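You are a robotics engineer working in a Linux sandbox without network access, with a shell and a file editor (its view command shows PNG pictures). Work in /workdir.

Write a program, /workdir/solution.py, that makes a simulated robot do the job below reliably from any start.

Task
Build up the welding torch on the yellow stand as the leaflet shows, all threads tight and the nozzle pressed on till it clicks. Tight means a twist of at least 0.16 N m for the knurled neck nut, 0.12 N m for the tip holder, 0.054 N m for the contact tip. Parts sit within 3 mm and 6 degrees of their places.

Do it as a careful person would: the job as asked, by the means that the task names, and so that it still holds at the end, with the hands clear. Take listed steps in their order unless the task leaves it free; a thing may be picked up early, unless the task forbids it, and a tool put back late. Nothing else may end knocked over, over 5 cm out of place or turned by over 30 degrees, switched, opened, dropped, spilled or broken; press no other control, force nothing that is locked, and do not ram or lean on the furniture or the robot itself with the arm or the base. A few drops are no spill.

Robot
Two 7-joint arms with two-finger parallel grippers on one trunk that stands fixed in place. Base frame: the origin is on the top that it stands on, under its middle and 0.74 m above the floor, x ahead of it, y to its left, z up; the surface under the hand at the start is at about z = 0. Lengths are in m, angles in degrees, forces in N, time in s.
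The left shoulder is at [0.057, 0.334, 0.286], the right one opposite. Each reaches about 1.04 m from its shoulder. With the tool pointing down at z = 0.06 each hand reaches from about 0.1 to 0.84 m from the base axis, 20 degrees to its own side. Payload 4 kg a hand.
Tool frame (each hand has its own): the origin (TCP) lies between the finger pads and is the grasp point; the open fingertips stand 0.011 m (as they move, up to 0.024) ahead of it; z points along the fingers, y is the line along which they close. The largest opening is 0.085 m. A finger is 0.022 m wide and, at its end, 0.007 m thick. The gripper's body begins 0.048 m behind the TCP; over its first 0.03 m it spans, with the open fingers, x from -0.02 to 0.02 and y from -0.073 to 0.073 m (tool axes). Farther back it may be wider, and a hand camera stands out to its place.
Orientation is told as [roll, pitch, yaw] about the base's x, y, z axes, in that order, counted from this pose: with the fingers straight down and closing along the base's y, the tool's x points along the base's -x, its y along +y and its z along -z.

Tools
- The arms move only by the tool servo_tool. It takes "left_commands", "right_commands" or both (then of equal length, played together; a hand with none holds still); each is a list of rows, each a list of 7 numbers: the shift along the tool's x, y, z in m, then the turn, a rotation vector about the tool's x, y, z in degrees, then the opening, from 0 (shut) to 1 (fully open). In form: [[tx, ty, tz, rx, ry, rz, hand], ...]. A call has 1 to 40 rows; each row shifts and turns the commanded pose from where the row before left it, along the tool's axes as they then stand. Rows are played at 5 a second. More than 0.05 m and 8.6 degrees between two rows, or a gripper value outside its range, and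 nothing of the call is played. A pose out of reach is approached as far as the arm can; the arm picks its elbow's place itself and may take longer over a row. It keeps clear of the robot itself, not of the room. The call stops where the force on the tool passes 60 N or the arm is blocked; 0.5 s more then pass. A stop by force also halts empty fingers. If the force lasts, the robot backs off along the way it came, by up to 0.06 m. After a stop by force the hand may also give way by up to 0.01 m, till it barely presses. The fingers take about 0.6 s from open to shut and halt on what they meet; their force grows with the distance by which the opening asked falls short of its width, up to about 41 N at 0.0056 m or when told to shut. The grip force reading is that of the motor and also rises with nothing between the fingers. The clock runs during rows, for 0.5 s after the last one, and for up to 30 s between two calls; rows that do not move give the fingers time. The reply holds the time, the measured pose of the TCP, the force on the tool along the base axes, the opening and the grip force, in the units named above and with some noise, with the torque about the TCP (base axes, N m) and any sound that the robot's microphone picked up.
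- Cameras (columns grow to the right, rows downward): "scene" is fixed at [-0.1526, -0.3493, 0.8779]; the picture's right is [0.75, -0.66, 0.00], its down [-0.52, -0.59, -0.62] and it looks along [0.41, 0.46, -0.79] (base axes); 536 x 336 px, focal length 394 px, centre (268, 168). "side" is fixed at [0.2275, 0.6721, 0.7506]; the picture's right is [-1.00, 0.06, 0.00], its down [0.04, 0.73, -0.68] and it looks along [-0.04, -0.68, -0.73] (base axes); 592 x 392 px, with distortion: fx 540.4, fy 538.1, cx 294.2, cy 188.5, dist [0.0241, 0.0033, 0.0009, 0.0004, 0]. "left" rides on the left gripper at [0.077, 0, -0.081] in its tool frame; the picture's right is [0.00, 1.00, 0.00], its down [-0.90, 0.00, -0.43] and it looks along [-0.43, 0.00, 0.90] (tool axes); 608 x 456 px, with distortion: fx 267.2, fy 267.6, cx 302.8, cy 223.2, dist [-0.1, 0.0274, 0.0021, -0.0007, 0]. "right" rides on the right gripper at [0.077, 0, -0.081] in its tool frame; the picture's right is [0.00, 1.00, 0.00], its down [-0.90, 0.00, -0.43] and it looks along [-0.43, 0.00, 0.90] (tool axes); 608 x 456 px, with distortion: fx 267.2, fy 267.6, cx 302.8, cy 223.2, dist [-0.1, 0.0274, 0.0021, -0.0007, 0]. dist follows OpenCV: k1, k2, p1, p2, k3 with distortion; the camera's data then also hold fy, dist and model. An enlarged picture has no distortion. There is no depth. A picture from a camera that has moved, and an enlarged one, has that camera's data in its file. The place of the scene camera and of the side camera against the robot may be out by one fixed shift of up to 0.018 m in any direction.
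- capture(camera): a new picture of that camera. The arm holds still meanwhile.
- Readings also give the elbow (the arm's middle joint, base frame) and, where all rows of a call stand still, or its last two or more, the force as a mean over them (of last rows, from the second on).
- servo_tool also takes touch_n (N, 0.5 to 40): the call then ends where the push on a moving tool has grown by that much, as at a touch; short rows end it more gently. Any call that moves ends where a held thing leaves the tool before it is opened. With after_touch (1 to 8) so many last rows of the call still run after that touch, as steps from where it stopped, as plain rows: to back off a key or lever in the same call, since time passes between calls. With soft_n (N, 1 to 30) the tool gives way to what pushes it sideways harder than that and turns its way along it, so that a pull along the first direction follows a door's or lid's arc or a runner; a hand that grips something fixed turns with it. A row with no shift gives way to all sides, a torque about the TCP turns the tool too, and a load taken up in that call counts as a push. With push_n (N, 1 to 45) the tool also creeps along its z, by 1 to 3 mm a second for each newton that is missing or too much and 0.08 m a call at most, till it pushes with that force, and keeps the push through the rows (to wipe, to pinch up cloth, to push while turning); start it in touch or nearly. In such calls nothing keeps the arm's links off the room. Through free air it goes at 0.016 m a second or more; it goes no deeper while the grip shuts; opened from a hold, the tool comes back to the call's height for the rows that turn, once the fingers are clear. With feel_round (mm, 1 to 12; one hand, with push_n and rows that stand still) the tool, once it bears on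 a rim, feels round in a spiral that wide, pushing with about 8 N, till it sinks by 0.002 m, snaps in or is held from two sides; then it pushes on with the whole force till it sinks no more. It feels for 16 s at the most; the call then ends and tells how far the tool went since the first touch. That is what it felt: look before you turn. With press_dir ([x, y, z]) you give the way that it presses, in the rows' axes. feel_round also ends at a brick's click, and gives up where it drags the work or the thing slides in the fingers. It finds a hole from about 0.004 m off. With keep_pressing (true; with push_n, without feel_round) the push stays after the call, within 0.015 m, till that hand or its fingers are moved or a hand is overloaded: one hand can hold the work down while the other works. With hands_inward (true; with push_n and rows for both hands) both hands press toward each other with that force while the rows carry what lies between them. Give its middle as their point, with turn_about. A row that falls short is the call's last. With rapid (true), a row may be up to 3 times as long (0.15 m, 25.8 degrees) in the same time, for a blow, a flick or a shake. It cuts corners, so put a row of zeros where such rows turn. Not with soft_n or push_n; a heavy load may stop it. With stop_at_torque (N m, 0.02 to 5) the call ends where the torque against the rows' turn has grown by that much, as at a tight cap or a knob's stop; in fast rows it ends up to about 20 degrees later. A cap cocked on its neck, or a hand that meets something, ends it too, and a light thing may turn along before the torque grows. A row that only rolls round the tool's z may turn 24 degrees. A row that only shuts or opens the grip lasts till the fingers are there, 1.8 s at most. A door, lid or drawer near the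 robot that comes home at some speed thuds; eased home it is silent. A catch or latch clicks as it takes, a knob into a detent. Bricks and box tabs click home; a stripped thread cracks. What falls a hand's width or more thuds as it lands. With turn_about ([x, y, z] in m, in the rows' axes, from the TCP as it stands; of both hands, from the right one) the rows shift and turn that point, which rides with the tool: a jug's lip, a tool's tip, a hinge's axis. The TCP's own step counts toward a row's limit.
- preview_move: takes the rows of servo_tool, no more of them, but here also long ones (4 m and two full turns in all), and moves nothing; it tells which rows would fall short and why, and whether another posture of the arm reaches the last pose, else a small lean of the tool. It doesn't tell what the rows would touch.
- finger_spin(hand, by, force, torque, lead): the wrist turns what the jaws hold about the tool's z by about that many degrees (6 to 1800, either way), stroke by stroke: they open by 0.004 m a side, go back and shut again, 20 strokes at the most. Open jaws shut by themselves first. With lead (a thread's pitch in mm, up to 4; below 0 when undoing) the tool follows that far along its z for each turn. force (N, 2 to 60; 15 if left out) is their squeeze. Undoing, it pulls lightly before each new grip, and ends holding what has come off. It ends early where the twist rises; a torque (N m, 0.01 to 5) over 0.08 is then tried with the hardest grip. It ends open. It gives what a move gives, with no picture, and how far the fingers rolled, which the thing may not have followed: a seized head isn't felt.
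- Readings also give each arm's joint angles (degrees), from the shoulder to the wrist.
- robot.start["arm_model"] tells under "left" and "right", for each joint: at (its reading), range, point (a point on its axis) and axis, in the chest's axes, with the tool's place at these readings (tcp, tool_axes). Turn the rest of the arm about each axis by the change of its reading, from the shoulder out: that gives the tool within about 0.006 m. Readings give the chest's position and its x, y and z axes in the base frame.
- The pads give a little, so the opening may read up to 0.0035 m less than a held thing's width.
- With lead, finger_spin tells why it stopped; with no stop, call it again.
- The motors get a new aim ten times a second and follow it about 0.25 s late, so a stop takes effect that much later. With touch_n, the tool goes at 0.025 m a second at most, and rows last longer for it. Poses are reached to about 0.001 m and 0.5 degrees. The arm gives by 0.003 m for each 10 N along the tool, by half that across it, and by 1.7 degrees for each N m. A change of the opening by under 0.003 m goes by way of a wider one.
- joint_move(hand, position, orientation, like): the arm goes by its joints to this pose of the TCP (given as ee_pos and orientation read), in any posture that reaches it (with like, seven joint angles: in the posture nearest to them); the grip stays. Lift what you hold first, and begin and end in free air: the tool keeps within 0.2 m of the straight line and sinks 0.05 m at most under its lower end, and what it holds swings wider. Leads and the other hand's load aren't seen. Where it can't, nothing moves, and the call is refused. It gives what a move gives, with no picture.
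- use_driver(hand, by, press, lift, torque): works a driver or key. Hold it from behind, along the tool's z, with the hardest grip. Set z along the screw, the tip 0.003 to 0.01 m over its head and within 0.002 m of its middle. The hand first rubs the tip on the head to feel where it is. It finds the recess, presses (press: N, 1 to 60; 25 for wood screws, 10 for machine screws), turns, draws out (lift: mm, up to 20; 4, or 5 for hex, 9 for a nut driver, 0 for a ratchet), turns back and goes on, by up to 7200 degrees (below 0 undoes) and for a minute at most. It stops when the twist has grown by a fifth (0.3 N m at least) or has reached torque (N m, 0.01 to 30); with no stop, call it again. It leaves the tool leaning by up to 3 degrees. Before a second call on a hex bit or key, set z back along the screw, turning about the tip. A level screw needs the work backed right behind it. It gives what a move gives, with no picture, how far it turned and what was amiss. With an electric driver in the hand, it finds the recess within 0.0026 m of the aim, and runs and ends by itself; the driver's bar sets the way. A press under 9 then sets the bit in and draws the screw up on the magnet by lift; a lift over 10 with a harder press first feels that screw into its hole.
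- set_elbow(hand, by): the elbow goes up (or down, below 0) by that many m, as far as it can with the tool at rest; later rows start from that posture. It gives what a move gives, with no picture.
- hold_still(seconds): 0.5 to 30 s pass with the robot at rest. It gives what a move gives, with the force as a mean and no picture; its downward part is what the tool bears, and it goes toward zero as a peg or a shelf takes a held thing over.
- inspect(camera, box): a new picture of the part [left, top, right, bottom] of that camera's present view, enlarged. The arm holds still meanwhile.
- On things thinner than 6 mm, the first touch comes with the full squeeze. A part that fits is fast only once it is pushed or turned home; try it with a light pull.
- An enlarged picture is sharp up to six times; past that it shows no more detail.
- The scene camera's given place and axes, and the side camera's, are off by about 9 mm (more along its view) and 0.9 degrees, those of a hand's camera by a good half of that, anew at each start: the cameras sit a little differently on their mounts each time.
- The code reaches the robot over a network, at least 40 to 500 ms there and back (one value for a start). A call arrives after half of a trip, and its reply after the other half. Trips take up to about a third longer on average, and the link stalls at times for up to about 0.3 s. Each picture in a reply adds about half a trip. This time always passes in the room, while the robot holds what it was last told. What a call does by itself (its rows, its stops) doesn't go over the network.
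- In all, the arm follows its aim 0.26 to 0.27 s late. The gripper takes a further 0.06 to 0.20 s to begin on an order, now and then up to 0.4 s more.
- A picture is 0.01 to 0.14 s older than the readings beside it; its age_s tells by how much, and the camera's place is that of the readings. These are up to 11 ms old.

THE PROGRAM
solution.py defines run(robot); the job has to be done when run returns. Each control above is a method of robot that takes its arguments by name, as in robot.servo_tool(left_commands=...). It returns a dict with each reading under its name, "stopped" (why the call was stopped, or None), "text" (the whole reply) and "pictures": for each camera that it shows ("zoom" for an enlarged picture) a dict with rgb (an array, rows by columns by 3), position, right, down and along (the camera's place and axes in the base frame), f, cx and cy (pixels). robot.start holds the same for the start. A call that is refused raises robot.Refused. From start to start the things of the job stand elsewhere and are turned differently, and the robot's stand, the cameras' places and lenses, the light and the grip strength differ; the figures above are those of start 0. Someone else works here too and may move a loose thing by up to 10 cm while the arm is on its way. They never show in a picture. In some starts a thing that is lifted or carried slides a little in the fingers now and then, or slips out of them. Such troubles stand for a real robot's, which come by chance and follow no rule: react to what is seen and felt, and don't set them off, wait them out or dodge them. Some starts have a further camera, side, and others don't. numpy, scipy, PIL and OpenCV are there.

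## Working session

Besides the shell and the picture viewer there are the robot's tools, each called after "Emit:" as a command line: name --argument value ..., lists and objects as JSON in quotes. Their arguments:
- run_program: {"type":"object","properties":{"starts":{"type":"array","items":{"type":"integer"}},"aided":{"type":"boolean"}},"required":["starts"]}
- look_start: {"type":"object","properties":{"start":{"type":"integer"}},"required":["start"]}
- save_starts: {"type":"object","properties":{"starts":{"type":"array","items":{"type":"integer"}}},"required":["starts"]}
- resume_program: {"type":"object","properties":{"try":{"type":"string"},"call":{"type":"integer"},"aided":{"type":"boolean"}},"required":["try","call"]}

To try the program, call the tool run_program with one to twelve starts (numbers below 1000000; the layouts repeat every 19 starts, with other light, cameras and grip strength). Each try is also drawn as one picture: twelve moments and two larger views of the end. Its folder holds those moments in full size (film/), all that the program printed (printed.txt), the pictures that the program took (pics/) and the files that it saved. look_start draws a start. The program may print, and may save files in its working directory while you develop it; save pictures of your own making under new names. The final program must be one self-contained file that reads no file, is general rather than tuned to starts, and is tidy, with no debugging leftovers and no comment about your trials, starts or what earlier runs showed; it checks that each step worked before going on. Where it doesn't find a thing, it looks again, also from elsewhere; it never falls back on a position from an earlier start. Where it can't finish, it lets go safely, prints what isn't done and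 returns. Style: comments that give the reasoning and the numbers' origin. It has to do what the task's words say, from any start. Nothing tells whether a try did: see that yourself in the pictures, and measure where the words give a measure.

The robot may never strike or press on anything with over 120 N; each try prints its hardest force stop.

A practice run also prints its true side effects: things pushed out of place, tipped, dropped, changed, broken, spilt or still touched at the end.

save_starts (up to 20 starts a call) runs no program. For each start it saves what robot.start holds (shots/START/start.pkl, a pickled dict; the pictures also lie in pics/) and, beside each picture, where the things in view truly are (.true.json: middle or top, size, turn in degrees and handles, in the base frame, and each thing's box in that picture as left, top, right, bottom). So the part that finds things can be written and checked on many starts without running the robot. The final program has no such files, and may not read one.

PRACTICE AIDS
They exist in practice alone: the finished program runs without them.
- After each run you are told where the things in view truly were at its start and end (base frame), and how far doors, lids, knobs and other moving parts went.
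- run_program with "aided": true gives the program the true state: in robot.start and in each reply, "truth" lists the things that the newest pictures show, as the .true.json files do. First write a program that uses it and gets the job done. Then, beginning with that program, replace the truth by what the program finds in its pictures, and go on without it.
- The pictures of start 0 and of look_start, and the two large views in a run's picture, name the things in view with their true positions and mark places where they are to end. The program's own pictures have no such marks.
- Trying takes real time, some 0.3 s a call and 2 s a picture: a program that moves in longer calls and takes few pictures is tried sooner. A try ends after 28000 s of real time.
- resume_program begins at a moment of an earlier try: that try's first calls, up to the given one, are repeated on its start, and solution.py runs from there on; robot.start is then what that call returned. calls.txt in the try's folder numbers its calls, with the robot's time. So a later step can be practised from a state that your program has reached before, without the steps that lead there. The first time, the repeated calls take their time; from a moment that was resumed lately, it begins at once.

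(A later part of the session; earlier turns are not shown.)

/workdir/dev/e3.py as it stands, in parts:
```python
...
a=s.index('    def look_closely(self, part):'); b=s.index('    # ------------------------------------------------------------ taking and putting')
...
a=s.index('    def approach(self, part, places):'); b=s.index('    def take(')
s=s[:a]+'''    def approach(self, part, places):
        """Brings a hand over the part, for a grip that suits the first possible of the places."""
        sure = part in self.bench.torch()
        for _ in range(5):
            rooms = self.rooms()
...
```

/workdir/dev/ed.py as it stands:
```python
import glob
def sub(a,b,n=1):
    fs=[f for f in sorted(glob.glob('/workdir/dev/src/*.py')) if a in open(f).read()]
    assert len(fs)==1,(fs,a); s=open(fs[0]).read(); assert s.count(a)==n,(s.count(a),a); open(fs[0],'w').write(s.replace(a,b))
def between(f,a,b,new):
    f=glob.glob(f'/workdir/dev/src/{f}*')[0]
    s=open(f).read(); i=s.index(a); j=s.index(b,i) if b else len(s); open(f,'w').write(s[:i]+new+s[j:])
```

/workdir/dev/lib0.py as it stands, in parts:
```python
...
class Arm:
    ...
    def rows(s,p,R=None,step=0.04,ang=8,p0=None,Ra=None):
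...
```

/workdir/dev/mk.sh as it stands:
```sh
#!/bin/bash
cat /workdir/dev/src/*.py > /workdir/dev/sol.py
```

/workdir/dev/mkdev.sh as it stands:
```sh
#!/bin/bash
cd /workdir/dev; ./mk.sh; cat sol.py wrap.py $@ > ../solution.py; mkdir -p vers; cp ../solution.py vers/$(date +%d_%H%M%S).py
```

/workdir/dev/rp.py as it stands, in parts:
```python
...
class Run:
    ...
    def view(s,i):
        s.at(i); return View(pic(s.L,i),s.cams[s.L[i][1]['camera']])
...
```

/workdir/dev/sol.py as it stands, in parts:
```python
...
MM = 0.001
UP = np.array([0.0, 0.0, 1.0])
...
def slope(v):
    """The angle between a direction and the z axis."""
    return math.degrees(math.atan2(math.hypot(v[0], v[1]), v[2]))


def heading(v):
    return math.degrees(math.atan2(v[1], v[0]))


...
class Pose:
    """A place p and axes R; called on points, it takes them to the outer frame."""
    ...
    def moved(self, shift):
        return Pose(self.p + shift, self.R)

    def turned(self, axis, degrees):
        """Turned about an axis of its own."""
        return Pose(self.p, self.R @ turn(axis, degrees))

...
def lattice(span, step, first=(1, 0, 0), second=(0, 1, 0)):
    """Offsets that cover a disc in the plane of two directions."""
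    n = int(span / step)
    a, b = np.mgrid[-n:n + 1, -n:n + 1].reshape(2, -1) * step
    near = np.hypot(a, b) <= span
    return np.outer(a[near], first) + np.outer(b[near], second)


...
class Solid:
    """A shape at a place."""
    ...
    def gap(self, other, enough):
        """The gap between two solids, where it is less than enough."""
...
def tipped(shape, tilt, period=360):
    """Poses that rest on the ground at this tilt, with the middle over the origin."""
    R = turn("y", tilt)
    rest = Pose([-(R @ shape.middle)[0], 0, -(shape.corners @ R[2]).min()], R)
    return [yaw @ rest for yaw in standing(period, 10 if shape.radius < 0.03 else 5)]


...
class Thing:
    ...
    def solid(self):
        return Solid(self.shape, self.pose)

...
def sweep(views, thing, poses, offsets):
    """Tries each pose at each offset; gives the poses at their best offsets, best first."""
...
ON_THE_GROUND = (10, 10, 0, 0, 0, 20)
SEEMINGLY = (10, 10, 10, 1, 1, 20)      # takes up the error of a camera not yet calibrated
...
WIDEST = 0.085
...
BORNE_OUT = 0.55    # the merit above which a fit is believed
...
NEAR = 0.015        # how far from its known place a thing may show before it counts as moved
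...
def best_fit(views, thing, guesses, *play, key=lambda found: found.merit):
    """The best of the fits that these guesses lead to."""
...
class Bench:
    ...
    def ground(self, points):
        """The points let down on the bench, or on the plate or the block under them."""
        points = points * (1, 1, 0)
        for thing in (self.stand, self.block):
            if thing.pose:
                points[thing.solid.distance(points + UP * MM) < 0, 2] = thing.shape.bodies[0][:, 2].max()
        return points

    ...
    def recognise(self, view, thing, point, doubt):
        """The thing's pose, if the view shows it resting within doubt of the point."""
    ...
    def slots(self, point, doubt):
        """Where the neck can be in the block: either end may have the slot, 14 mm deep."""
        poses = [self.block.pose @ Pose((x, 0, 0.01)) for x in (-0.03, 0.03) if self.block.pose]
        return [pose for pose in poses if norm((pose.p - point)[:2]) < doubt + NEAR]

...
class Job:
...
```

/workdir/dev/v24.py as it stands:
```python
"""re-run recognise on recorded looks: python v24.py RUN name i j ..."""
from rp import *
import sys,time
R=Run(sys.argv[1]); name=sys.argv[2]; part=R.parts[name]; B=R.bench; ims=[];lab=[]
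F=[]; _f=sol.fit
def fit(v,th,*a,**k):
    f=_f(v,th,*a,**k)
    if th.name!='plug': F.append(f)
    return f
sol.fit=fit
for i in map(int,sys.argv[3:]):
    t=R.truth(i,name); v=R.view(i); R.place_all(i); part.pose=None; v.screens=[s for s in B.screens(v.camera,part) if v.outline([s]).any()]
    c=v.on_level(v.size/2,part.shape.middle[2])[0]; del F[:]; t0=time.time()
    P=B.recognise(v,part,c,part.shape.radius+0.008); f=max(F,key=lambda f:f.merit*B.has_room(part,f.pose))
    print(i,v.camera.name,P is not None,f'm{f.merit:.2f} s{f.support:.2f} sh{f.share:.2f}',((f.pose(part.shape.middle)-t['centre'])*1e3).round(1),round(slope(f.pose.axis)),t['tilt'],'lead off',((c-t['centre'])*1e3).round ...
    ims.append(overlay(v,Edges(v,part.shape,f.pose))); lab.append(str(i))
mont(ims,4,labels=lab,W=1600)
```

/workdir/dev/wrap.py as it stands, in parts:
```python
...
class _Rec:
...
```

View /workdir/dev/m.png

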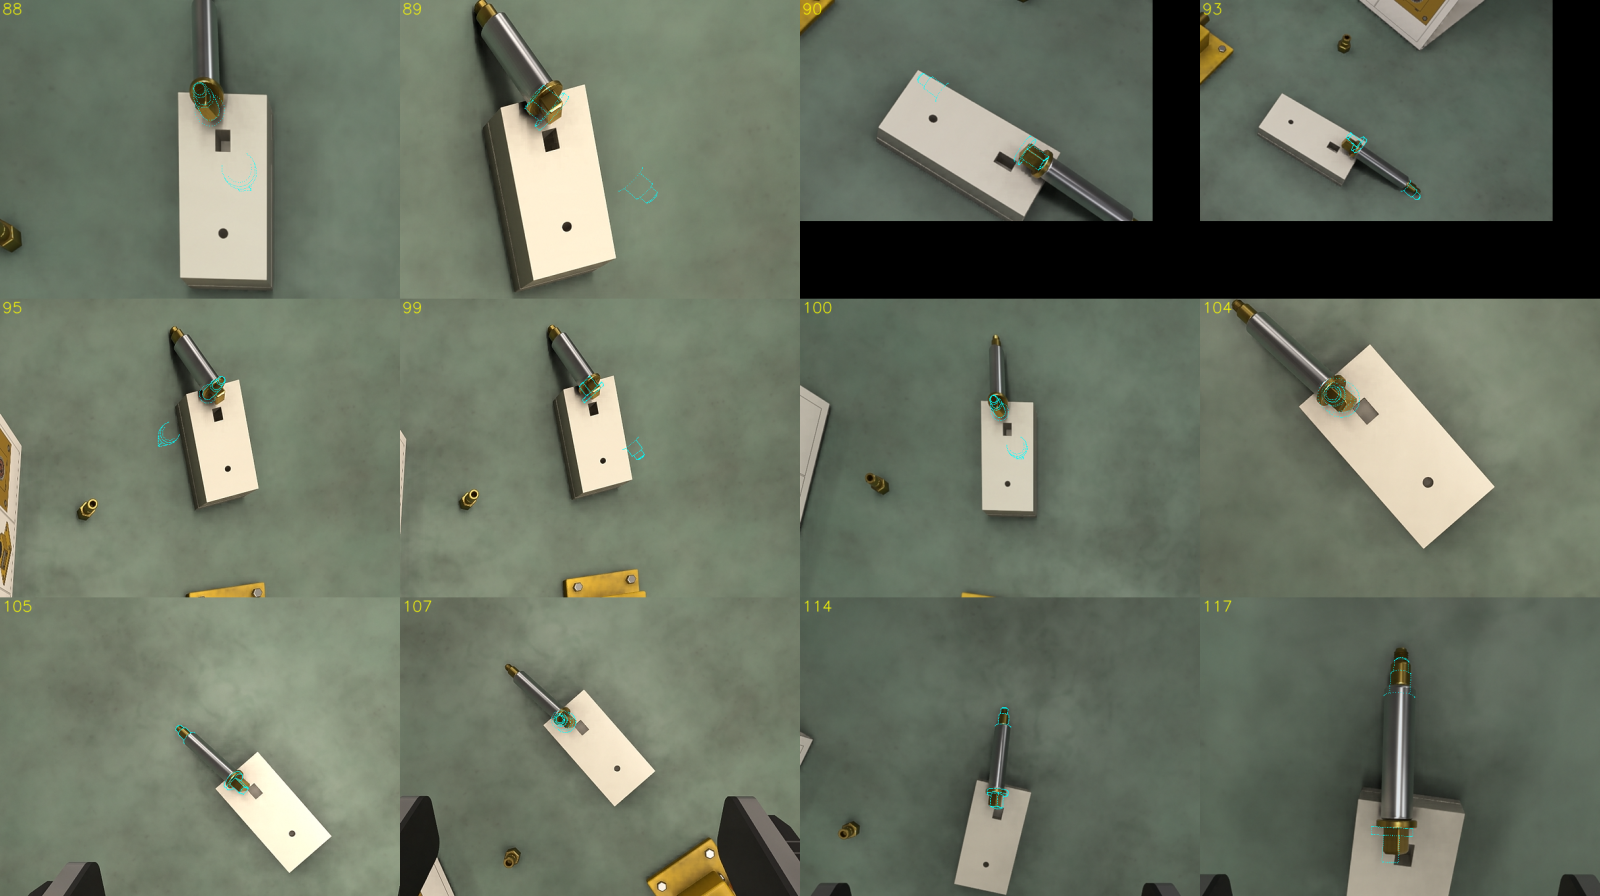

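```bash
cd /workdir/dev; export OMP_NUM_THREADS=1 OPENBLAS_NUM_THREADS=1
cat > p3.py <<'E'
from ed import *
between('60','    def recognise(','    def slots(','''    def recognise(self, view, thing, point, doubt):
        """The thing's pose, if the view shows it resting within doubt of the point."""
        def merit(found):
            return found.merit if self.has_room(thing, found.pose) else 0

        if view is None:
            return None
        offsets, groups = point * (1, 1, 0) + lattice(doubt, thing.grain), [thing.rests]
        if isinstance(thing, Part):
            offsets, groups = self.ground(offsets), groups + thing.falls
        guesses = [pose for poses in groups for pose in sweep([view], thing, poses, offsets)[:3]]
        # A part that has no room to lie as it seems to may lean on what is in its way.
        for pose in [pose for pose in guesses if 45 < slope(pose.axis) < 135 and not self.has_room(thing, pose)]:
            if leaning := self.propped(thing, pose, view.pose.p):
                guesses += sweep([view], thing, leaning, lattice(NEAR, thing.grain))[:3]
        found = best_fit([view], thing, guesses, ON_THE_GROUND if view.camera.calibrated else SEEMINGLY, key=merit)
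        # A neck that stands at a slot stands in it, which one view can hardly tell by itself.
        for slot in self.slots(point, doubt) if thing.plug else []:
            sunk = fit([view], thing, sweep([view], thing, [slot], lattice(NEAR, thing.grain))[0])
            if sunk.merit > max(BORNE_OUT, merit(found) - 0.15):
                return Pose(sunk.pose.p, slot.R)
        return found.pose if merit(found) > BORNE_OUT else None

    def has_room(self, thing, pose, gap=-4 * MM):
        """Whether a part at that pose keeps this gap to stand, block and leaflet."""
        return not isinstance(thing, Part) or all(
            other.solid.gap(Solid(thing.shape, pose), 0.01) > gap
            for other in (self.stand, self.block, self.leaflet) if other.pose)

    def propped(self, part, pose, eye):
        """Poses that look like this one from the eye, with one end down and the other propped up."""
        ray, found = pose(part.shape.middle) - eye, []
        for yaw, tilt in itertools.product((-10, -5, 0, 5, 10), range(36, 145, 2)):
            rest = Pose().turned("z", heading(pose.axis) + yaw) @ tipped(part.shape, tilt, 1)[0]
            rest = rest.moved((eye + ray * (rest(part.shape.middle) - eye)[2] / ray[2]) * (1, 1, 0))
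            corners = rest(part.shape.corners)
            rest = rest.moved(UP * self.ground(corners[corners[:, 2] < MM])[:, 2].max())
            if self.has_room(part, rest, -3 * MM) and not self.has_room(part, rest.moved(UP * 3 * MM), 2.9 * MM):
                found.append(rest)
        return found

''')
E
python p3.py; ./mk.sh
sed -i "s/c=v.on_level(v.size\/2,part.shape.middle\[2\])\[0\]/c=np.array(t['centre'])+(0.02,0.02,0)/" v24.py
python v24.py 028_start2 neck 93 95 99 100 105 107 114 117
```

```text
93 scene True m0.68 s0.66 sh0.99 [ 1.7  0.2 -1.6] 108 110 lead off [20. 20.  0.] 2.7s
95 left False m0.51 s0.50 sh0.98 [ 0.5  2.6 -1.6] 108 110 lead off [20. 20.  0.] 2.9s
99 left True m0.60 s0.59 sh0.98 [-1.   0.9 -1.6] 108 110 lead off [20. 20.  0.] 3.1s
100 right False m0.53 s0.51 sh0.99 [ 1.2 -0.9 -1.6] 108 110 lead off [20. 20.  0.] 2.8s
105 left True m0.66 s0.64 sh0.99 [ 0.5  0.9 -1.6] 108 110 lead off [20. 20.  0.] 2.5s
107 left True m0.63 s0.62 sh0.99 [-0.3  2.5 -1.6] 108 110 lead off [20. 20.  0.] 2.9s
114 right True m0.71 s0.69 sh1.00 [-0.7  0.9  0.1] 110 110 lead off [20. 20.  0.] 2.5s
117 right True m0.67 s0.65 sh1.00 [0.3 1.8 1.8] 112 110 lead off [20. 20.  0.] 2.3s
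```

```bash
cd /workdir/dev; cat > drop.py <<'E'

# ======== DEV: lets go of parts on the way, to exercise the recovery
_JOB=[]; _ji=Job.__init__
def _ji2(self,robot):
    _ji(self,robot); _JOB.append(self); global _RNG,_DROP
    _RNG=np.random.default_rng(int(abs(robot.start['left_ee_pos'][0])*1e4+abs(robot.start['right_ee_pos'][1])*1e7)+_SEED)
    _DROP={p.name:_RNG.choice(['rise','way','way']) for p in self.bench.parts if _RNG.random()<_P}
Job.__init__=_ji2
_SEED=0; _P=0.65
_ga=_Rec.__getattr__
def _ga2(s,name):
    call=_ga(s,name)
    if name!='servo_tool': return call
    def new(**k):
        job=_JOB[0]; arm=job.arms['right_commands' in k]; key=arm.name+'_commands'; rows=k[key]; mode=_DROP.get(job.handled.name)
        if arm.load and mode and len(k)==1 and (mode=='rise' or _tb.extract_stack()[-4].name=='travel'):
            del _DROP[job.handled.name]; n=int(_RNG.integers(min(3,len(rows)-2),len(rows)-1)); w=(arm.width+0.004)/WIDEST
            k[key]=(rows[:n]+[r[:6]+[w] for r in rows[n:n+2]])[:37]+[[0]*6+[w],[0]*7,[0]*7]
            r=call(**k); print('The DROP',job.handled.name,mode,r[arm.name+'_ee_pos']); return r
        return call(**k)
    return new
_Rec.__getattr__=_ga2
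_pr=print
def print(*a):
    if 'slipped out' in str(a[0]) or 'holds a twist' in str(a[0]) or 'The DROP' in str(a[0]): _print(*a,file=_F,flush=True)
    else: _pr(*a)
E
./mkdev.sh drop.py
```

```text
(no output)
```

Emit:
run_program --starts '[49,51,52,53,54,55,56,41]' --aided true

```text
start 49: the program ran to its end; ended at 1562 s after 647 calls; force stops 0; side effects: none; picture: runs/029_start49/film.png
truly, at the start (base frame, m): torch neck middle [0.839, -0.009, 0.065], turned -33.0 degrees; insulator middle [0.239, -0.037, 0.007], turned 95.0 degrees; gas diffuser middle [0.387, 0.034, 0.007], turned 24.0 degrees; knurled neck nut middle [0.745, -0.116, 0.01], turned 22.0 degrees; tip holder middle [0.358, -0.076, 0.014], turned 127.0 degrees; contact tip middle [0.633, -0.064, 0.016], turned -2.0 degrees; gas nozzle middle [0.074, -0.07, 0.034], turned -21.0 degrees; leaflet middle [0.457, 0.193, 0.133], turned 2.0 degrees
truly, at the end (base frame, m): torch neck middle [0.54, -0.11, 0.138], turned -2.0 degrees; insulator middle [0.54, -0.11, 0.179], turned -16.0 degrees; gas diffuser middle [0.54, -0.11, 0.205], turned -106.0 degrees; knurled neck nut middle [0.54, -0.11, 0.098], turned 51.0 degrees; tip holder middle [0.54, -0.11, 0.2], turned 27.0 degrees; contact tip middle [0.54, -0.11, 0.224], turned -20.0 degrees; gas nozzle middle [0.54, -0.11, 0.209], turned -59.0 degrees; leaflet middle [0.457, 0.193, 0.133], turned 2.0 degrees
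The torch neck: it has slid too far in the fingers.
The gas nozzle: it did not click.
The torch is built up.
real 1850 cpu 205 sim 1562.0 calls 648

start 51: the program ran to its end; ended at 1090 s after 481 calls; force stops 0; side effects: none; picture: runs/029_start51/film.png
truly, at the start (base frame, m): torch neck middle [0.722, -0.056, 0.065], turned 11.0 degrees; insulator middle [0.259, -0.119, 0.007], turned -32.0 degrees; gas diffuser middle [0.293, -0.004, 0.007], turned -17.0 degrees; knurled neck nut middle [0.172, -0.165, 0.01], turned -135.0 degrees; tip holder middle [0.539, -0.27, 0.014], turned 104.0 degrees; contact tip middle [0.825, -0.078, 0.016], turned -102.0 degrees; gas nozzle middle [0.211, -0.25, 0.034], turned -21.0 degrees; leaflet middle [0.531, 0.192, 0.133], turned 11.0 degrees
truly, at the end (base frame, m): torch neck middle [0.44, -0.11, 0.138], turned -2.0 degrees; insulator middle [0.44, -0.109, 0.179], turned -112.0 degrees; gas diffuser middle [0.44, -0.109, 0.205], turned 10.0 degrees; knurled neck nut middle [0.44, -0.11, 0.098], turned 154.0 degrees; tip holder middle [0.44, -0.11, 0.2], turned 180.0 degrees; contact tip middle [0.44, -0.11, 0.224], turned -146.0 degrees; gas nozzle middle [0.44, -0.109, 0.208], turned -166.0 degrees; leaflet middle [0.531, 0.192, 0.133], turned 11.0 degrees
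The torch is built up.
real 1359 cpu 85 sim 1090.2 calls 482

start 52: the program ran to its end; ended at 1123 s after 474 calls; force stops 0; side effects: ts nozzle was dropped, not set down; ts neck was dropped, not set down; picture: runs/029_start52/film.png
truly, at the start (base frame, m): torch neck middle [0.885, -0.151, 0.065], turned 22.0 degrees; insulator middle [0.399, -0.139, 0.007], turned -7.0 degrees; gas diffuser middle [0.573, -0.015, 0.007], turned 73.0 degrees; knurled neck nut middle [0.736, -0.087, 0.01], turned -160.0 degrees; tip holder middle [0.44, -0.064, 0.014], turned -161.0 degrees; contact tip middle [0.864, -0.201, 0.016], turned 38.0 degrees; gas nozzle middle [0.267, -0.173, 0.034], turned 93.0 degrees; leaflet middle [0.532, 0.238, 0.133], turned 5.0 degrees
truly, at the end (base frame, m): torch neck middle [0.54, -0.11, 0.138], turned 178.0 degrees; insulator middle [0.54, -0.109, 0.179], turned -140.0 degrees; gas diffuser middle [0.54, -0.11, 0.205], turned -87.0 degrees; knurled neck nut middle [0.54, -0.11, 0.098], turned -152.0 degrees; tip holder middle [0.54, -0.11, 0.2], turned 27.0 degrees; contact tip middle [0.54, -0.11, 0.224], turned 51.0 degrees; gas nozzle middle [0.54, -0.11, 0.208], turned 135.0 degrees; leaflet middle [0.532, 0.238, 0.133], turned 5.0 degrees
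The tip holder: the fingers closed to 0 mm, which is not its width.
The torch is built up.
real 1326 cpu 100 sim 1123.0 calls 475

start 53: the program ran to its end; ended at 2021 s after 881 calls; force stops 0; side effects: none; picture: runs/029_start53/film.png
truly, at the start (base frame, m): torch neck middle [0.315, -0.315, 0.065], turned -71.0 degrees; insulator middle [0.211, 0.27, 0.007], turned 123.0 degrees; gas diffuser middle [0.154, 0.138, 0.007], turned 79.0 degrees; knurled neck nut middle [0.228, 0.117, 0.01], turned 38.0 degrees; tip holder middle [0.213, 0.055, 0.014], turned 68.0 degrees; contact tip middle [0.114, -0.167, 0.016], turned -55.0 degrees; gas nozzle middle [0.239, 0.335, 0.034], turned 14.0 degrees; leaflet middle [0.523, -0.013, 0.133], turned -78.0 degrees; nylon block middle [0.305, -0.287, 0.012], turned -71.0 degrees
truly, at the end (base frame, m): torch neck middle [0.19, -0.04, 0.138], turned -90.0 degrees; insulator middle [0.191, -0.04, 0.179], turned -129.0 degrees; gas diffuser middle [0.19, -0.04, 0.205], turned -179.0 degrees; knurled neck nut middle [0.19, -0.04, 0.098], turned 29.0 degrees; tip holder middle [0.19, -0.04, 0.2], turned -77.0 degrees; contact tip middle [0.164, 0.124, 0.005], turned 151.0 degrees; gas nozzle middle [0.239, 0.335, 0.034], turned 14.0 degrees
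The tip holder: it catches on its way down.
The contact tip: it catches on its way down.
The contact tip: it catches on its way down.
The contact tip: it catches on its way down.
The contact tip: it catches on its way down.
The contact tip: it catches on its way down.
The contact tip: it catches on its way down.
The contact tip: it has slid too far in the fingers.
The contact tip: it catches on its way down.
Giving up: the contact tip will not go on. Not done: contact tip, gas nozzle
real 2238 cpu 151 sim 2021.1 calls 882

start 54: the program ran to its end; ended at 761 s after 254 calls; force stops 0; side effects: none; picture: runs/029_start54/film.png
truly, at the start (base frame, m): torch neck middle [0.291, -0.529, 0.065], turned -106.0 degrees; insulator middle [0.086, 0.1, 0.007], turned 55.0 degrees; gas diffuser middle [0.254, 0.162, 0.007], turned 42.0 degrees; knurled neck nut middle [0.316, 0.138, 0.01], turned 145.0 degrees; tip holder middle [0.271, -0.296, 0.014], turned -58.0 degrees; contact tip middle [0.2, -0.345, 0.016], turned 160.0 degrees; gas nozzle middle [0.281, -0.031, 0.034], turned -81.0 degrees; leaflet middle [0.5, -0.126, 0.133], turned -100.0 degrees; nylon block middle [0.3, -0.5, 0.012], turned -106.0 degrees
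truly, at the end (base frame, m): torch neck middle [0.24, -0.14, 0.138], turned -89.0 degrees; insulator middle [0.086, 0.1, 0.007], turned 55.0 degrees; gas diffuser middle [0.254, 0.162, 0.007], turned 42.0 degrees; knurled neck nut middle [0.357, -0.016, 0.01], turned -145.0 degrees; tip holder middle [0.271, -0.296, 0.014], turned -58.0 degrees; contact tip middle [0.2, -0.345, 0.016], turned 160.0 degrees; gas nozzle middle [0.52, 0.211, 0.034], turned 38.0 degrees
The knurled neck nut: no hand can get at it.
The knurled neck nut: no hand can get at it.
The knurled neck nut: no hand can get at it.
The knurled neck nut: no hand can get at it.
The knurled neck nut: no hand can get at it.
The knurled neck nut: no hand can get at it.
The knurled neck nut: no hand can get at it.
The knurled neck nut: no hand can get at it.
The knurled neck nut: no hand can get at it.
Giving up: the knurled neck nut will not go on. Not done: knurled neck nut, insulator, tip holder, gas diffuser, contact tip, gas nozzle
real 1020 cpu 340 sim 760.8 calls 255

start 55: the program ran to its end; ended at 1695 s after 722 calls; force stops 0; side effects: none; picture: runs/029_start55/film.png
truly, at the start (base frame, m): torch neck middle [0.334, 0.268, 0.065], turned 153.0 degrees; insulator middle [0.553, 0.203, 0.007], turned -50.0 degrees; gas diffuser middle [0.665, 0.313, 0.007], turned -169.0 degrees; knurled neck nut middle [0.824, 0.159, 0.01], turned -19.0 degrees; tip holder middle [0.4, 0.105, 0.014], turned 132.0 degrees; contact tip middle [0.417, 0.043, 0.016], turned -86.0 degrees; gas nozzle middle [0.7, 0.066, 0.034], turned 85.0 degrees; leaflet middle [0.663, -0.145, 0.133], turned 177.0 degrees; nylon block middle [0.361, 0.255, 0.012], turned 153.0 degrees
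truly, at the end (base frame, m): torch neck middle [0.56, 0.11, 0.138], turned 178.0 degrees; insulator middle [0.56, 0.11, 0.179], turned -43.0 degrees; gas diffuser middle [0.56, 0.11, 0.205], turned 172.0 degrees; knurled neck nut middle [0.56, 0.11, 0.098], turned -64.0 degrees; tip holder middle [0.56, 0.11, 0.2], turned 118.0 degrees; contact tip middle [0.56, 0.11, 0.224], turned -82.0 degrees; gas nozzle middle [0.56, 0.109, 0.208], turned -160.0 degrees
The torch neck: it catches on its way down.
The torch is built up.
real 1912 cpu 156 sim 1694.4 calls 723

start 56: the program ran to its end; ended at 917 s after 356 calls; force stops 0; side effects: none; picture: runs/029_start56/film.png
truly, at the start (base frame, m): torch neck middle [0.885, -0.194, 0.065], turned 6.0 degrees; insulator middle [0.308, -0.204, 0.007], turned -165.0 degrees; gas diffuser middle [0.105, -0.097, 0.007], turned 23.0 degrees; knurled neck nut middle [0.67, -0.009, 0.01], turned 75.0 degrees; tip holder middle [0.63, -0.085, 0.014], turned -78.0 degrees; contact tip middle [0.918, -0.027, 0.016], turned 124.0 degrees; gas nozzle middle [0.339, -0.111, 0.034], turned -90.0 degrees; leaflet middle [0.65, 0.163, 0.133], turned 9.0 degrees
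truly, at the end (base frame, m): torch neck middle [0.54, -0.11, 0.138], turned -2.0 degrees; insulator middle [0.54, -0.11, 0.179], turned 71.0 degrees; gas diffuser middle [0.54, -0.11, 0.205], turned -10.0 degrees; knurled neck nut middle [0.54, -0.11, 0.098], turned 38.0 degrees; tip holder middle [0.54, -0.11, 0.2], turned -19.0 degrees; contact tip middle [0.54, -0.11, 0.224], turned 66.0 degrees; gas nozzle middle [0.539, -0.11, 0.209], turned 80.0 degrees
The knurled neck nut: it is no longer between the fingers.
The gas nozzle: it did not click.
The torch is built up.
real 1051 cpu 65 sim 916.7 calls 357

start 41: the program ran to its end; ended at 5184 s after 1700 calls; force stops 0; side effects: none; picture: runs/029_start41/film.png
truly, at the start (base frame, m): torch neck middle [0.299, -0.461, 0.065], turned -68.0 degrees; insulator middle [0.289, 0.156, 0.007], turned 153.0 degrees; gas diffuser middle [0.049, 0.178, 0.007], turned 74.0 degrees; knurled neck nut middle [0.066, -0.173, 0.01], turned -143.0 degrees; tip holder middle [0.279, 0.016, 0.014], turned -80.0 degrees; contact tip middle [0.255, -0.542, 0.016], turned 131.0 degrees; gas nozzle middle [0.357, -0.044, 0.034], turned 57.0 degrees; leaflet middle [0.544, -0.239, 0.133], turned -106.0 degrees; nylon block middle [0.287, -0.433, 0.012], turned -68.0 degrees; green hammer head middle [0.2, -1.089, 0.011], turned -82.0 degrees
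truly, at the end (base frame, m): torch neck middle [0.19, -0.14, 0.138], turned -90.0 degrees; insulator middle [0.289, 0.156, 0.007], turned 153.0 degrees; gas diffuser middle [0.049, 0.178, 0.007], turned 74.0 degrees; knurled neck nut middle [0.112, -0.189, 0.01], turned -84.0 degrees; tip holder middle [0.279, 0.016, 0.014], turned -80.0 degrees; contact tip middle [0.255, -0.542, 0.016], turned 131.0 degrees; gas nozzle middle [0.357, -0.044, 0.034], turned 57.0 degrees
The torch neck: it catches on its way down.
The torch neck: it is nowhere to be seen.
The torch neck: it is nowhere to be seen.
The torch neck: it is nowhere to be seen.
The torch neck: it catches on its way down.
The knurled neck nut: no hand can get at it.
The knurled neck nut: no hand can get at it.
The knurled neck nut: no hand can get at it.
The knurled neck nut: no hand can get at it.
The knurled neck nut: no hand can get at it.
The knurled neck nut: no hand can get at it.
The knurled neck nut: no hand can get at it.
The knurled neck nut: no hand can get at it.
The knurled neck nut: no hand can get at it.
Giving up: the knurled neck nut will not go on. Not done: knurled neck nut, insulator, tip holder, gas diffuser, contact tip, gas nozzle
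real 5748 cpu 1559 sim 5183.7 calls 1701
```

```bash
cd /workdir/runs; for s in 49 51 52 53 54 55 56 41; do echo "## $s"; grep -E "DROP|^The .*: |is on" 029_start$s/log.txt | grep -v "slipped out" | uniq -c | sed 's/The //; s/ *1 //' | cut -c1-70 | tr '\n' '|'; echo; done
```

```text
## 49
DROP torch neck way [0.7496, -0.0404, 0.2052]|torch neck: it has slid too far in the fingers.|torch neck is on.|knurled neck nut is on.|insulator is on.|DROP tip holder rise [0.3576, -0.0776, 0.0803]|tip holder is on.|DROP gas diffuser way [0.4196, 0.0045, 0.1042]|gas diffuser is on.|contact tip is on.|DROP gas nozzle rise [0.0756, -0.0743, 0.1336]|gas nozzle: it did not click.|gas nozzle is on.|
## 51
torch neck is on.|DROP knurled neck nut rise [0.18, -0.1595, 0.072]|knurled neck nut is on.|DROP insulator rise [0.2581, -0.1188, 0.0686]|insulator is on.|DROP tip holder way [0.4433, -0.1134, 0.3053]|tip holder is on.|gas diffuser is on.|contact tip is on.|DROP gas nozzle rise [0.2111, -0.2526, 0.1298]|gas nozzle is on.|
## 52
DROP torch neck way [0.8171, -0.1209, 0.2011]|torch neck is on.|DROP knurled neck nut way [0.5308, -0.104, 0.2498]|knurled neck nut is on.|DROP insulator way [0.4328, -0.1375, 0.132]|insulator is on.|tip holder: the fingers closed to 0 mm, which is not its width.|DROP tip holder way [0.5013, -0.0294, 0.185]|tip holder is on.|DROP gas diffuser way [0.5589, -0.0412, 0.2185]|gas diffuser is on.|contact tip is on.|DROP gas nozzle way [0.3574, -0.1755, 0.2066]|gas nozzle is on.|
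## 53
torch neck is on.|DROP knurled neck nut way [0.1971, -0.0449, 0.2509]|knurled neck nut is on.|DROP insulator way [0.2232, 0.1571, 0.1791]|insulator is on.|DROP tip holder way [0.2104, 0.0288, 0.2211]|tip holder: it catches on its way down.|tip holder is on.|gas diffuser is on.|DROP contact tip way [0.1601, -0.0833, 0.3295]|      6 contact tip: it catches on its way down.|contact tip: it has slid too far in the fingers.|contact tip: it catches on its way down.|
## 54
DROP torch neck way [0.3451, -0.3327, 0.2193]|torch neck is on.|DROP knurled neck nut way [0.2779, -0.1096, 0.2703]|      9 knurled neck nut: no hand can get at it.|
## 55
DROP torch neck way [0.4765, 0.1868, 0.2305]|torch neck: it catches on its way down.|torch neck is on.|knurled neck nut is on.|DROP insulator rise [0.5533, 0.2036, 0.0601]|insulator is on.|tip holder is on.|gas diffuser is on.|contact tip is on.|gas nozzle is on.|
## 56
torch neck is on.|knurled neck nut: it is no longer between the fingers.|knurled neck nut is on.|insulator is on.|tip holder is on.|gas diffuser is on.|contact tip is on.|gas nozzle: it did not click.|gas nozzle is on.|
## 41
DROP torch neck way [0.3039, -0.2719, 0.2189]|torch neck: it catches on its way down.|torch neck is on.|DROP knurled neck nut way [0.0688, -0.166, 0.1418]|      3 torch neck: it is nowhere to be seen.|torch neck: it catches on its way down.|      9 knurled neck nut: no hand can get at it.|
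```

```bash
cd /workdir/runs; awk '/PLAN tip holder/{f=1} f' 029_start53/log.txt | grep -v "reco.* NO " | awk '/TOUCH/{n++; if(n>3) next} !/TOUCH/{n=0} {print}' | cut -c1-150 | head -90
```

```text
PLAN tip holder right lean 0 [0.2132 0.054  0.0386] q [ 68.  37. 112.   0.  30.  30.]
 #209 t532 reco diffuser ri OK s0.79 sh1.00 c0.40 alt0.32 [0.1535 0.1394 0.007 ] tilt0.0 err [-0.5  1.4  0. ] T0 0.2s
 #210 t532 reco holder ri OK s0.64 sh1.00 c0.87 alt0.40 [0.2132 0.0552 0.014 ] tilt0.0 err [0.2 0.2 0. ] T0 0.3s
   #215 t546 servo r [0.2104, 0.0288, 0.2211] F [0.9, -0.1, -0.1] T [0.0, 0.0, 0.02] w 0.0002 heard: thud
The DROP tip holder way [0.2104, 0.0288, 0.2211]
The tip holder: it slipped out of the fingers.
 #219 t550 meas holder ri+sc NO s0.20 sh0.88 c0.21 alt0.00 [ 0.1919 -0.0383  0.2002] tilt12.3 err [-18.1 -73.3 186.2] T0 0.9s
 #223 t564 meas holder sc NO s0.21 sh0.91 c0.13 alt0.00 [ 0.1908 -0.0394  0.2017] tilt1.8 err [-19.2 -74.4 187.7] T0 0.4s
 #224 t564 meas holder sc NO s0.21 sh0.92 c0.13 alt0.00 [ 0.1893 -0.0394  0.2024] tilt6.1 err [-20.7 -74.4 188.4] T0 0.4s
 #225 t564 meas insulator sc OK s0.67 sh0.94 c0.75 alt0.00 [ 0.1901 -0.0411  0.182 ] tilt0.1 err [ 0.1 -1.1  3. ] T0 0.3s
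 #231 t574 reco block ri OK s0.89 sh1.00 c0.90 alt0.00 [ 0.3049 -0.2872  0.012 ] tilt0.0 err [-0.1 -0.2  0. ] T0 0.2s
 #232 t574 reco holder ri OK s0.78 sh1.00 c0.88 alt0.60 [0.2092 0.0361 0.014 ] tilt0.0 err [-0.8  1.1  0. ] T0 0.6s
PLAN tip holder right lean -10 [0.21   0.0401 0.0401] q [ 69.  41. 105.  -2.  44.  -8.]
 #235 t588 reco holder ri OK s0.71 sh1.00 c0.82 alt0.44 [0.2099 0.0359 0.014 ] tilt0.0 err [-0.1  0.9  0. ] T0 0.3s
The tip holder: it slipped out of the fingers.
 #243 t603 meas holder ri+sc NO s0.17 sh1.00 c0.15 alt0.00 [ 0.1903 -0.0395  0.2052] tilt1.2 err [   5.3 -109.5  197.2] T97 1.0s
 #247 t617 meas holder sc NO s0.20 sh0.88 c0.13 alt0.00 [ 0.1905 -0.0397  0.2019] tilt1.5 err [   5.5 -109.7  193.9] T97 0.3s
 #248 t617 meas holder sc NO s0.20 sh0.92 c0.13 alt0.00 [ 0.1898 -0.0384  0.2031] tilt5.4 err [   4.8 -108.4  195.1] T97 0.3s
 #249 t617 meas insulator sc OK s0.67 sh0.94 c0.75 alt0.00 [ 0.1902 -0.0411  0.1819] tilt0.3 err [ 0.2 -1.1  2.9] T0 0.3s
 #255 t627 reco block ri OK s0.89 sh1.00 c0.91 alt0.00 [ 0.3045 -0.288   0.012 ] tilt0.0 err [-0.5 -1.   0. ] T0 0.2s
 #256 t627 reco holder ri OK s0.90 sh1.00 c0.86 alt0.44 [0.1839 0.0703 0.0076] tilt97.0 err [-1.1  0.3 -0.4] T97 0.5s
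PLAN tip holder right lean -90 [0.1709 0.0737 0.0272] q [ 80.  40. 112. -14.  30. 107.]
 #259 t641 reco diffuser ri OK s0.75 sh0.74 c0.31 alt0.37 [0.1535 0.1393 0.007 ] tilt0.0 err [-0.5  1.3  0. ] T0 0.1s
 #260 t641 reco holder ri OK s0.73 sh1.00 c0.93 alt0.51 [0.1849 0.0704 0.0076] tilt97.0 err [-0.1  0.4 -0.4] T97 0.3s
 #268 t663 held holder ri+sc OK s0.52 sh0.86 c0.48 alt0.00 [ 0.1901 -0.0399  0.2489] tilt0.3 err [0.1 0.1 5.9] T0 0.4s
 #271 t666 held holder ri+sc OK s0.56 sh0.85 c0.45 alt0.00 [ 0.1891 -0.0401  0.2407] tilt0.2 err [-0.9  0.9  5.7] T0 0.4s
   #275 t674 servo r [0.202, -0.0571, 0.218] F [0.0, 0.4, 0.2] T [0.03, 0.01, 0.0] w 0.0118 row 3: TOUCH
 #279 t678 held holder ri+sc OK s0.55 sh0.87 c0.48 alt0.00 [ 0.1897 -0.0396  0.2407] tilt0.3 err [-1.3  0.4  5.7] T0 0.4s
   #283 t686 servo r [0.2019, -0.0553, 0.2182] F [0.5, -0.6, -0.1] T [-0.01, 0.02, -0.01] w 0.0118 row 2: TOUCH
The tip holder: it catches on its way down.
 #289 t700 held holder ri+sc OK s0.53 sh0.94 c0.64 alt0.00 [0.3842 0.2842 0.0641] tilt93.3 err [0.2 0.2 2.1] T93 0.7s
 #291 t703 held holder ri OK s0.58 sh0.93 c0.64 alt0.00 [0.3796 0.2811 0.0709] tilt96.9 err [0.6 1.1 1.9] T97 0.2s
   #294 t711 servo r [0.3669, 0.2717, 0.026] F [-0.9, -0.1, 1.3] T [0.0, 0.05, 0.0] w 0.0115 row 9: TOUCH
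 #297 t715 meas insulator sc OK s0.67 sh0.94 c0.75 alt0.00 [ 0.1905 -0.0407  0.1824] tilt2.8 err [ 0.5 -0.7  3.4] T0 0.3s
PLAN tip holder right lean -70 [0.362  0.2695 0.0283] q [ 71.  54.  82. -40.  28.  74.]
 #299 t718 reco holder ri OK s0.68 sh1.00 c0.92 alt0.49 [0.3794 0.2779 0.0076] tilt97.0 err [-0.6 -0.1 -0.4] T97 0.3s
PLAN tip holder left lean -100 [0.3654 0.2706 0.0285] q [ -9.  33. 129.  -5.  20. -32.]
 #309 t745 reco holder le OK s0.63 sh1.00 c0.69 alt0.41 [0.3637 0.2184 0.0076] tilt97.0 err [-0.3 -0.6 -0.4] T97 0.4s
PLAN tip holder left lean -90 [0.3672 0.2314 0.0272] q [-11.  34. 130. -23.  18. 116.]
 #311 t753 reco holder le OK s0.70 sh1.00 c0.93 alt0.45 [0.3634 0.2187 0.0076] tilt97.0 err [-0.6 -0.3 -0.4] T97 0.2s
   #316 t766 set_e l [0.3683, 0.2322, 0.0792] F [-0.9, 0.1, -0.4] T [0.0, -0.01, 0.02] w 0.012 left hand out of reach, approached as far as the arm ca
   #317 t770 servo l [0.2164, 0.1185, 0.1336] F [0.4, 0.3, -0.2] T [0.0, 0.01, -0.01] w 0.0001 row 19: the held thing left the tool
The tip holder: it slipped out of the fingers.
 #321 t775 meas holder le+sc NO s0.18 sh0.85 c0.16 alt0.00 [ 0.1895 -0.0398  0.1983] tilt0.5 err [ -45.5 -227.8  190.3] T97 0.8s
 #325 t785 meas holder sc NO s0.18 sh1.00 c0.13 alt0.00 [ 0.1905 -0.0396  0.2051] tilt1.7 err [ -44.5 -227.6  197.1] T97 0.4s
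 #326 t785 meas holder sc NO s0.17 sh1.00 c0.13 alt0.00 [ 0.1918 -0.0398  0.2044] tilt5.8 err [ -43.2 -227.8  196.4] T97 0.4s
 #327 t785 meas insulator sc OK s0.67 sh0.94 c0.78 alt0.00 [ 0.1905 -0.0407  0.1824] tilt4.0 err [ 0.5 -0.7  3.4] T0 0.3s
 #333 t796 reco block ri OK s0.89 sh1.00 c0.91 alt0.00 [ 0.3045 -0.2876  0.012 ] tilt0.0 err [-0.5 -0.6 -0. ] T0 0.2s
 #334 t796 reco holder le OK s0.82 sh1.00 c0.83 alt0.43 [0.235  0.1889 0.0076] tilt97.0 err [-0.   0.9 -0.4] T97 0.4s
PLAN tip holder right lean -90 [0.2339 0.1754 0.0272] q [ 70.  46.  96.   4.  32. -19.]
 #338 t811 reco holder ri OK s0.76 sh1.00 c0.93 alt0.50 [0.2343 0.188  0.0076] tilt97.0 err [-0.7  0.  -0.4] T97 0.2s
   #343 t828 servo r [0.1986, -0.0657, 0.3956] F [-0.6, 0.6, 0.3] T [-0.03, 0.02, 0.01] w 0.0002 heard: thud row 31: the held thing left the tool
The tip holder: it slipped out of the fingers.
 #345 t830 meas holder sc NO s0.20 sh0.80 c0.13 alt0.00 [ 0.19   -0.0401  0.198 ] tilt0.1 err [-89.   80.9 190. ] T97 0.3s
 #348 t837 meas holder sc NO s0.18 sh0.86 c0.13 alt0.00 [ 0.1904 -0.0411  0.2005] tilt6.1 err [-88.6  79.9 192.5] T97 0.3s
 #349 t837 meas holder sc NO s0.20 sh0.91 c0.13 alt0.00 [ 0.1909 -0.0393  0.2017] tilt1.2 err [-88.1  81.7 193.7] T97 0.4s
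 #350 t837 meas insulator sc OK s0.66 sh0.94 c0.78 alt0.00 [ 0.1905 -0.0407  0.1823] tilt4.5 err [ 0.5 -0.7  3.3] T0 0.3s
 #356 t847 reco block ri OK s0.89 sh1.00 c0.90 alt0.00 [ 0.3043 -0.2873  0.012 ] tilt0.0 err [-0.7 -0.3 -0. ] T0 0.2s
 #357 t847 reco holder ri OK s0.81 sh1.00 c0.86 alt0.47 [ 0.2777 -0.1213  0.0076] tilt97.0 err [-1.3 -0.3 -0.4] T97 0.5s
PLAN tip holder left lean -90 [ 0.2723 -0.1337  0.0272] q [ -68.   49.   87.    7.   49. -139.]
 #360 t861 reco holder le OK s0.79 sh1.00 c0.92 alt0.48 [ 0.2789 -0.1216  0.0076] tilt97.0 err [-0.1 -0.6 -0.4] T97 0.2s
   #365 t875 servo l [0.2732, -0.1315, 0.3127] F [-0.8, 0.3, 0.6] T [0.0, -0.03, -0.02] w 0.0001 heard: thud row 13: the held thing left the tool
The tip holder: it slipped out of the fingers.
 #368 t876 meas holder le+sc NO s0.23 sh0.94 c0.21 alt0.00 [ 0.1935 -0.0387  0.2031] tilt11.2 err [-157.5 -111.7  195.1] T97 0.8s
 #372 t891 meas holder sc NO s0.18 sh0.86 c0.13 alt0.00 [ 0.1905 -0.0411  0.2005] tilt6.1 err [-160.5 -114.1  192.5] T97 0.3s
 #373 t891 meas holder sc NO s0.18 sh0.98 c0.13 alt0.00 [ 0.1935 -0.0395  0.2031] tilt11.8 err [-157.5 -112.5  195.1] T97 0.4s
 #374 t891 meas insulator sc OK s0.66 sh0.94 c0.78 alt0.00 [ 0.1905 -0.0407  0.1823] tilt4.7 err [ 0.5 -0.7  3.3] T0 0.3s
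 #380 t901 reco block ri OK s0.89 sh1.00 c0.91 alt0.00 [ 0.3048 -0.2872  0.012 ] tilt0.0 err [-0.2 -0.2  0. ] T0 0.2s
 #381 t901 reco holder le OK s0.81 sh1.00 c0.85 alt0.49 [0.3511 0.0745 0.0076] tilt97.0 err [ 0.1  1.5 -0.4] T97 0.5s
PLAN tip holder left lean -90 [0.3457 0.0621 0.0272] q [ -48.   39.  114.   13.   31. -125.]
 #384 t914 reco holder le OK s0.75 sh1.00 c0.93 alt0.48 [0.3509 0.0732 0.0076] tilt97.0 err [-0.1  0.2 -0.4] T97 0.2s
 #391 t932 held holder le+sc OK s0.61 sh0.93 c0.55 alt0.00 [ 0.1903 -0.0398  0.2404] tilt0.4 err [ 0.3 -0.8  0.4] T0 0.7s
   #395 t940 servo l [0.203, -0.0231, 0.2188] F [-0.1, 0.0, 0.5] T [-0.08, -0.03, 0.02] w 0.0123 row 6: TOUCH
   #397 t944 servo l [0.2003, -0.0214, 0.2168] F [-0.2, -0.4, 1.4] T [-0.05, -0.03, 0.0] w 0.0123 row 6: TOUCH
 #401 t948 meas holder le+sc OK s0.66 sh1.00 c0.66 alt0.00 [ 0.19   -0.0404  0.2089] tilt0.6 err [-0.  -0.4  3.9] T0 0.6s
STROKES right lean -10 z 0.2190 arc 300
   #432 t1088 servo r [0.1928, -0.0421, 0.214] F [0.7, -0.6, 0.0] T [-0.06, 0.0, -0.02] w 0.0158 row 16: the torque grew by the amount asked
The tip holder holds a twist of 0.16 N m.
 #440 t1105 meas holder ri+sc OK s0.66 sh0.84 c0.74 alt0.00 [ 0.1901 -0.0402  0.2   ] tilt0.8 err [ 0.1 -0.2 -0. ] T0 0.7s
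The tip holder is on.
PLAN gas diffuser right lean 0 [0.1535 0.1393 0.0284] q [  79.   44.  100.    0.   37. -130.]
 #442 t1111 reco diffuser ri OK s0.68 sh1.00 c0.51 alt0.35 [0.1538 0.138  0.007 ] tilt0.0 err [-0.2  0.   0. ] T0 0.2s
 #450 t1131 held diffuser ri+sc OK s0.61 sh0.84 c0.32 alt0.47 [ 0.1925 -0.0429  0.2553] tilt0.6 err [ 2.5 -1.9  3.3] T1 0.9s
 #453 t1134 held diffuser ri+sc OK s0.66 sh0.88 c0.34 alt0.45 [ 0.19   -0.0389  0.2496] tilt0.1 err [ 2.  -1.9  3.6] T1 0.8s
   #457 t1142 servo r [0.1858, -0.0378, 0.2395] F [-0.9, 0.1, -0.3] T [0.0, -0.05, 0.02] w 0.0182 row 2: TOUCH
   #460 t1148 servo r [0.1883, -0.0386, 0.2393] F [0.7, 0.5, 0.3] T [0.0, -0.02, 0.02] w 0.0182 row 3: TOUCH
   #463 t1154 servo r [0.1877, -0.0359, 0.2396] F [-0.1, -0.3, -0.7] T [0.04, 0.0, 0.01] w 0.0182 row 3: TOUCH
 #480 t1184 held diffuser ri+sc OK s0.63 sh0.87 c0.33 alt0.00 [ 0.1887 -0.0395  0.2493] tilt0.4 err [ 1.7 -1.5  3.3] T1 0.8s
   #484 t1193 servo r [0.1861, -0.0381, 0.2397] F [1.0, -0.5, 1.3] T [0.02, -0.02, 0.03] w 0.0182 row 4: TOUCH
   #487 t1199 servo r [0.1871, -0.0385, 0.2395] F [0.6, 0.2, 0.3] T [-0.02, 0.03, 0.02] w 0.0182 row 3: TOUCH
```

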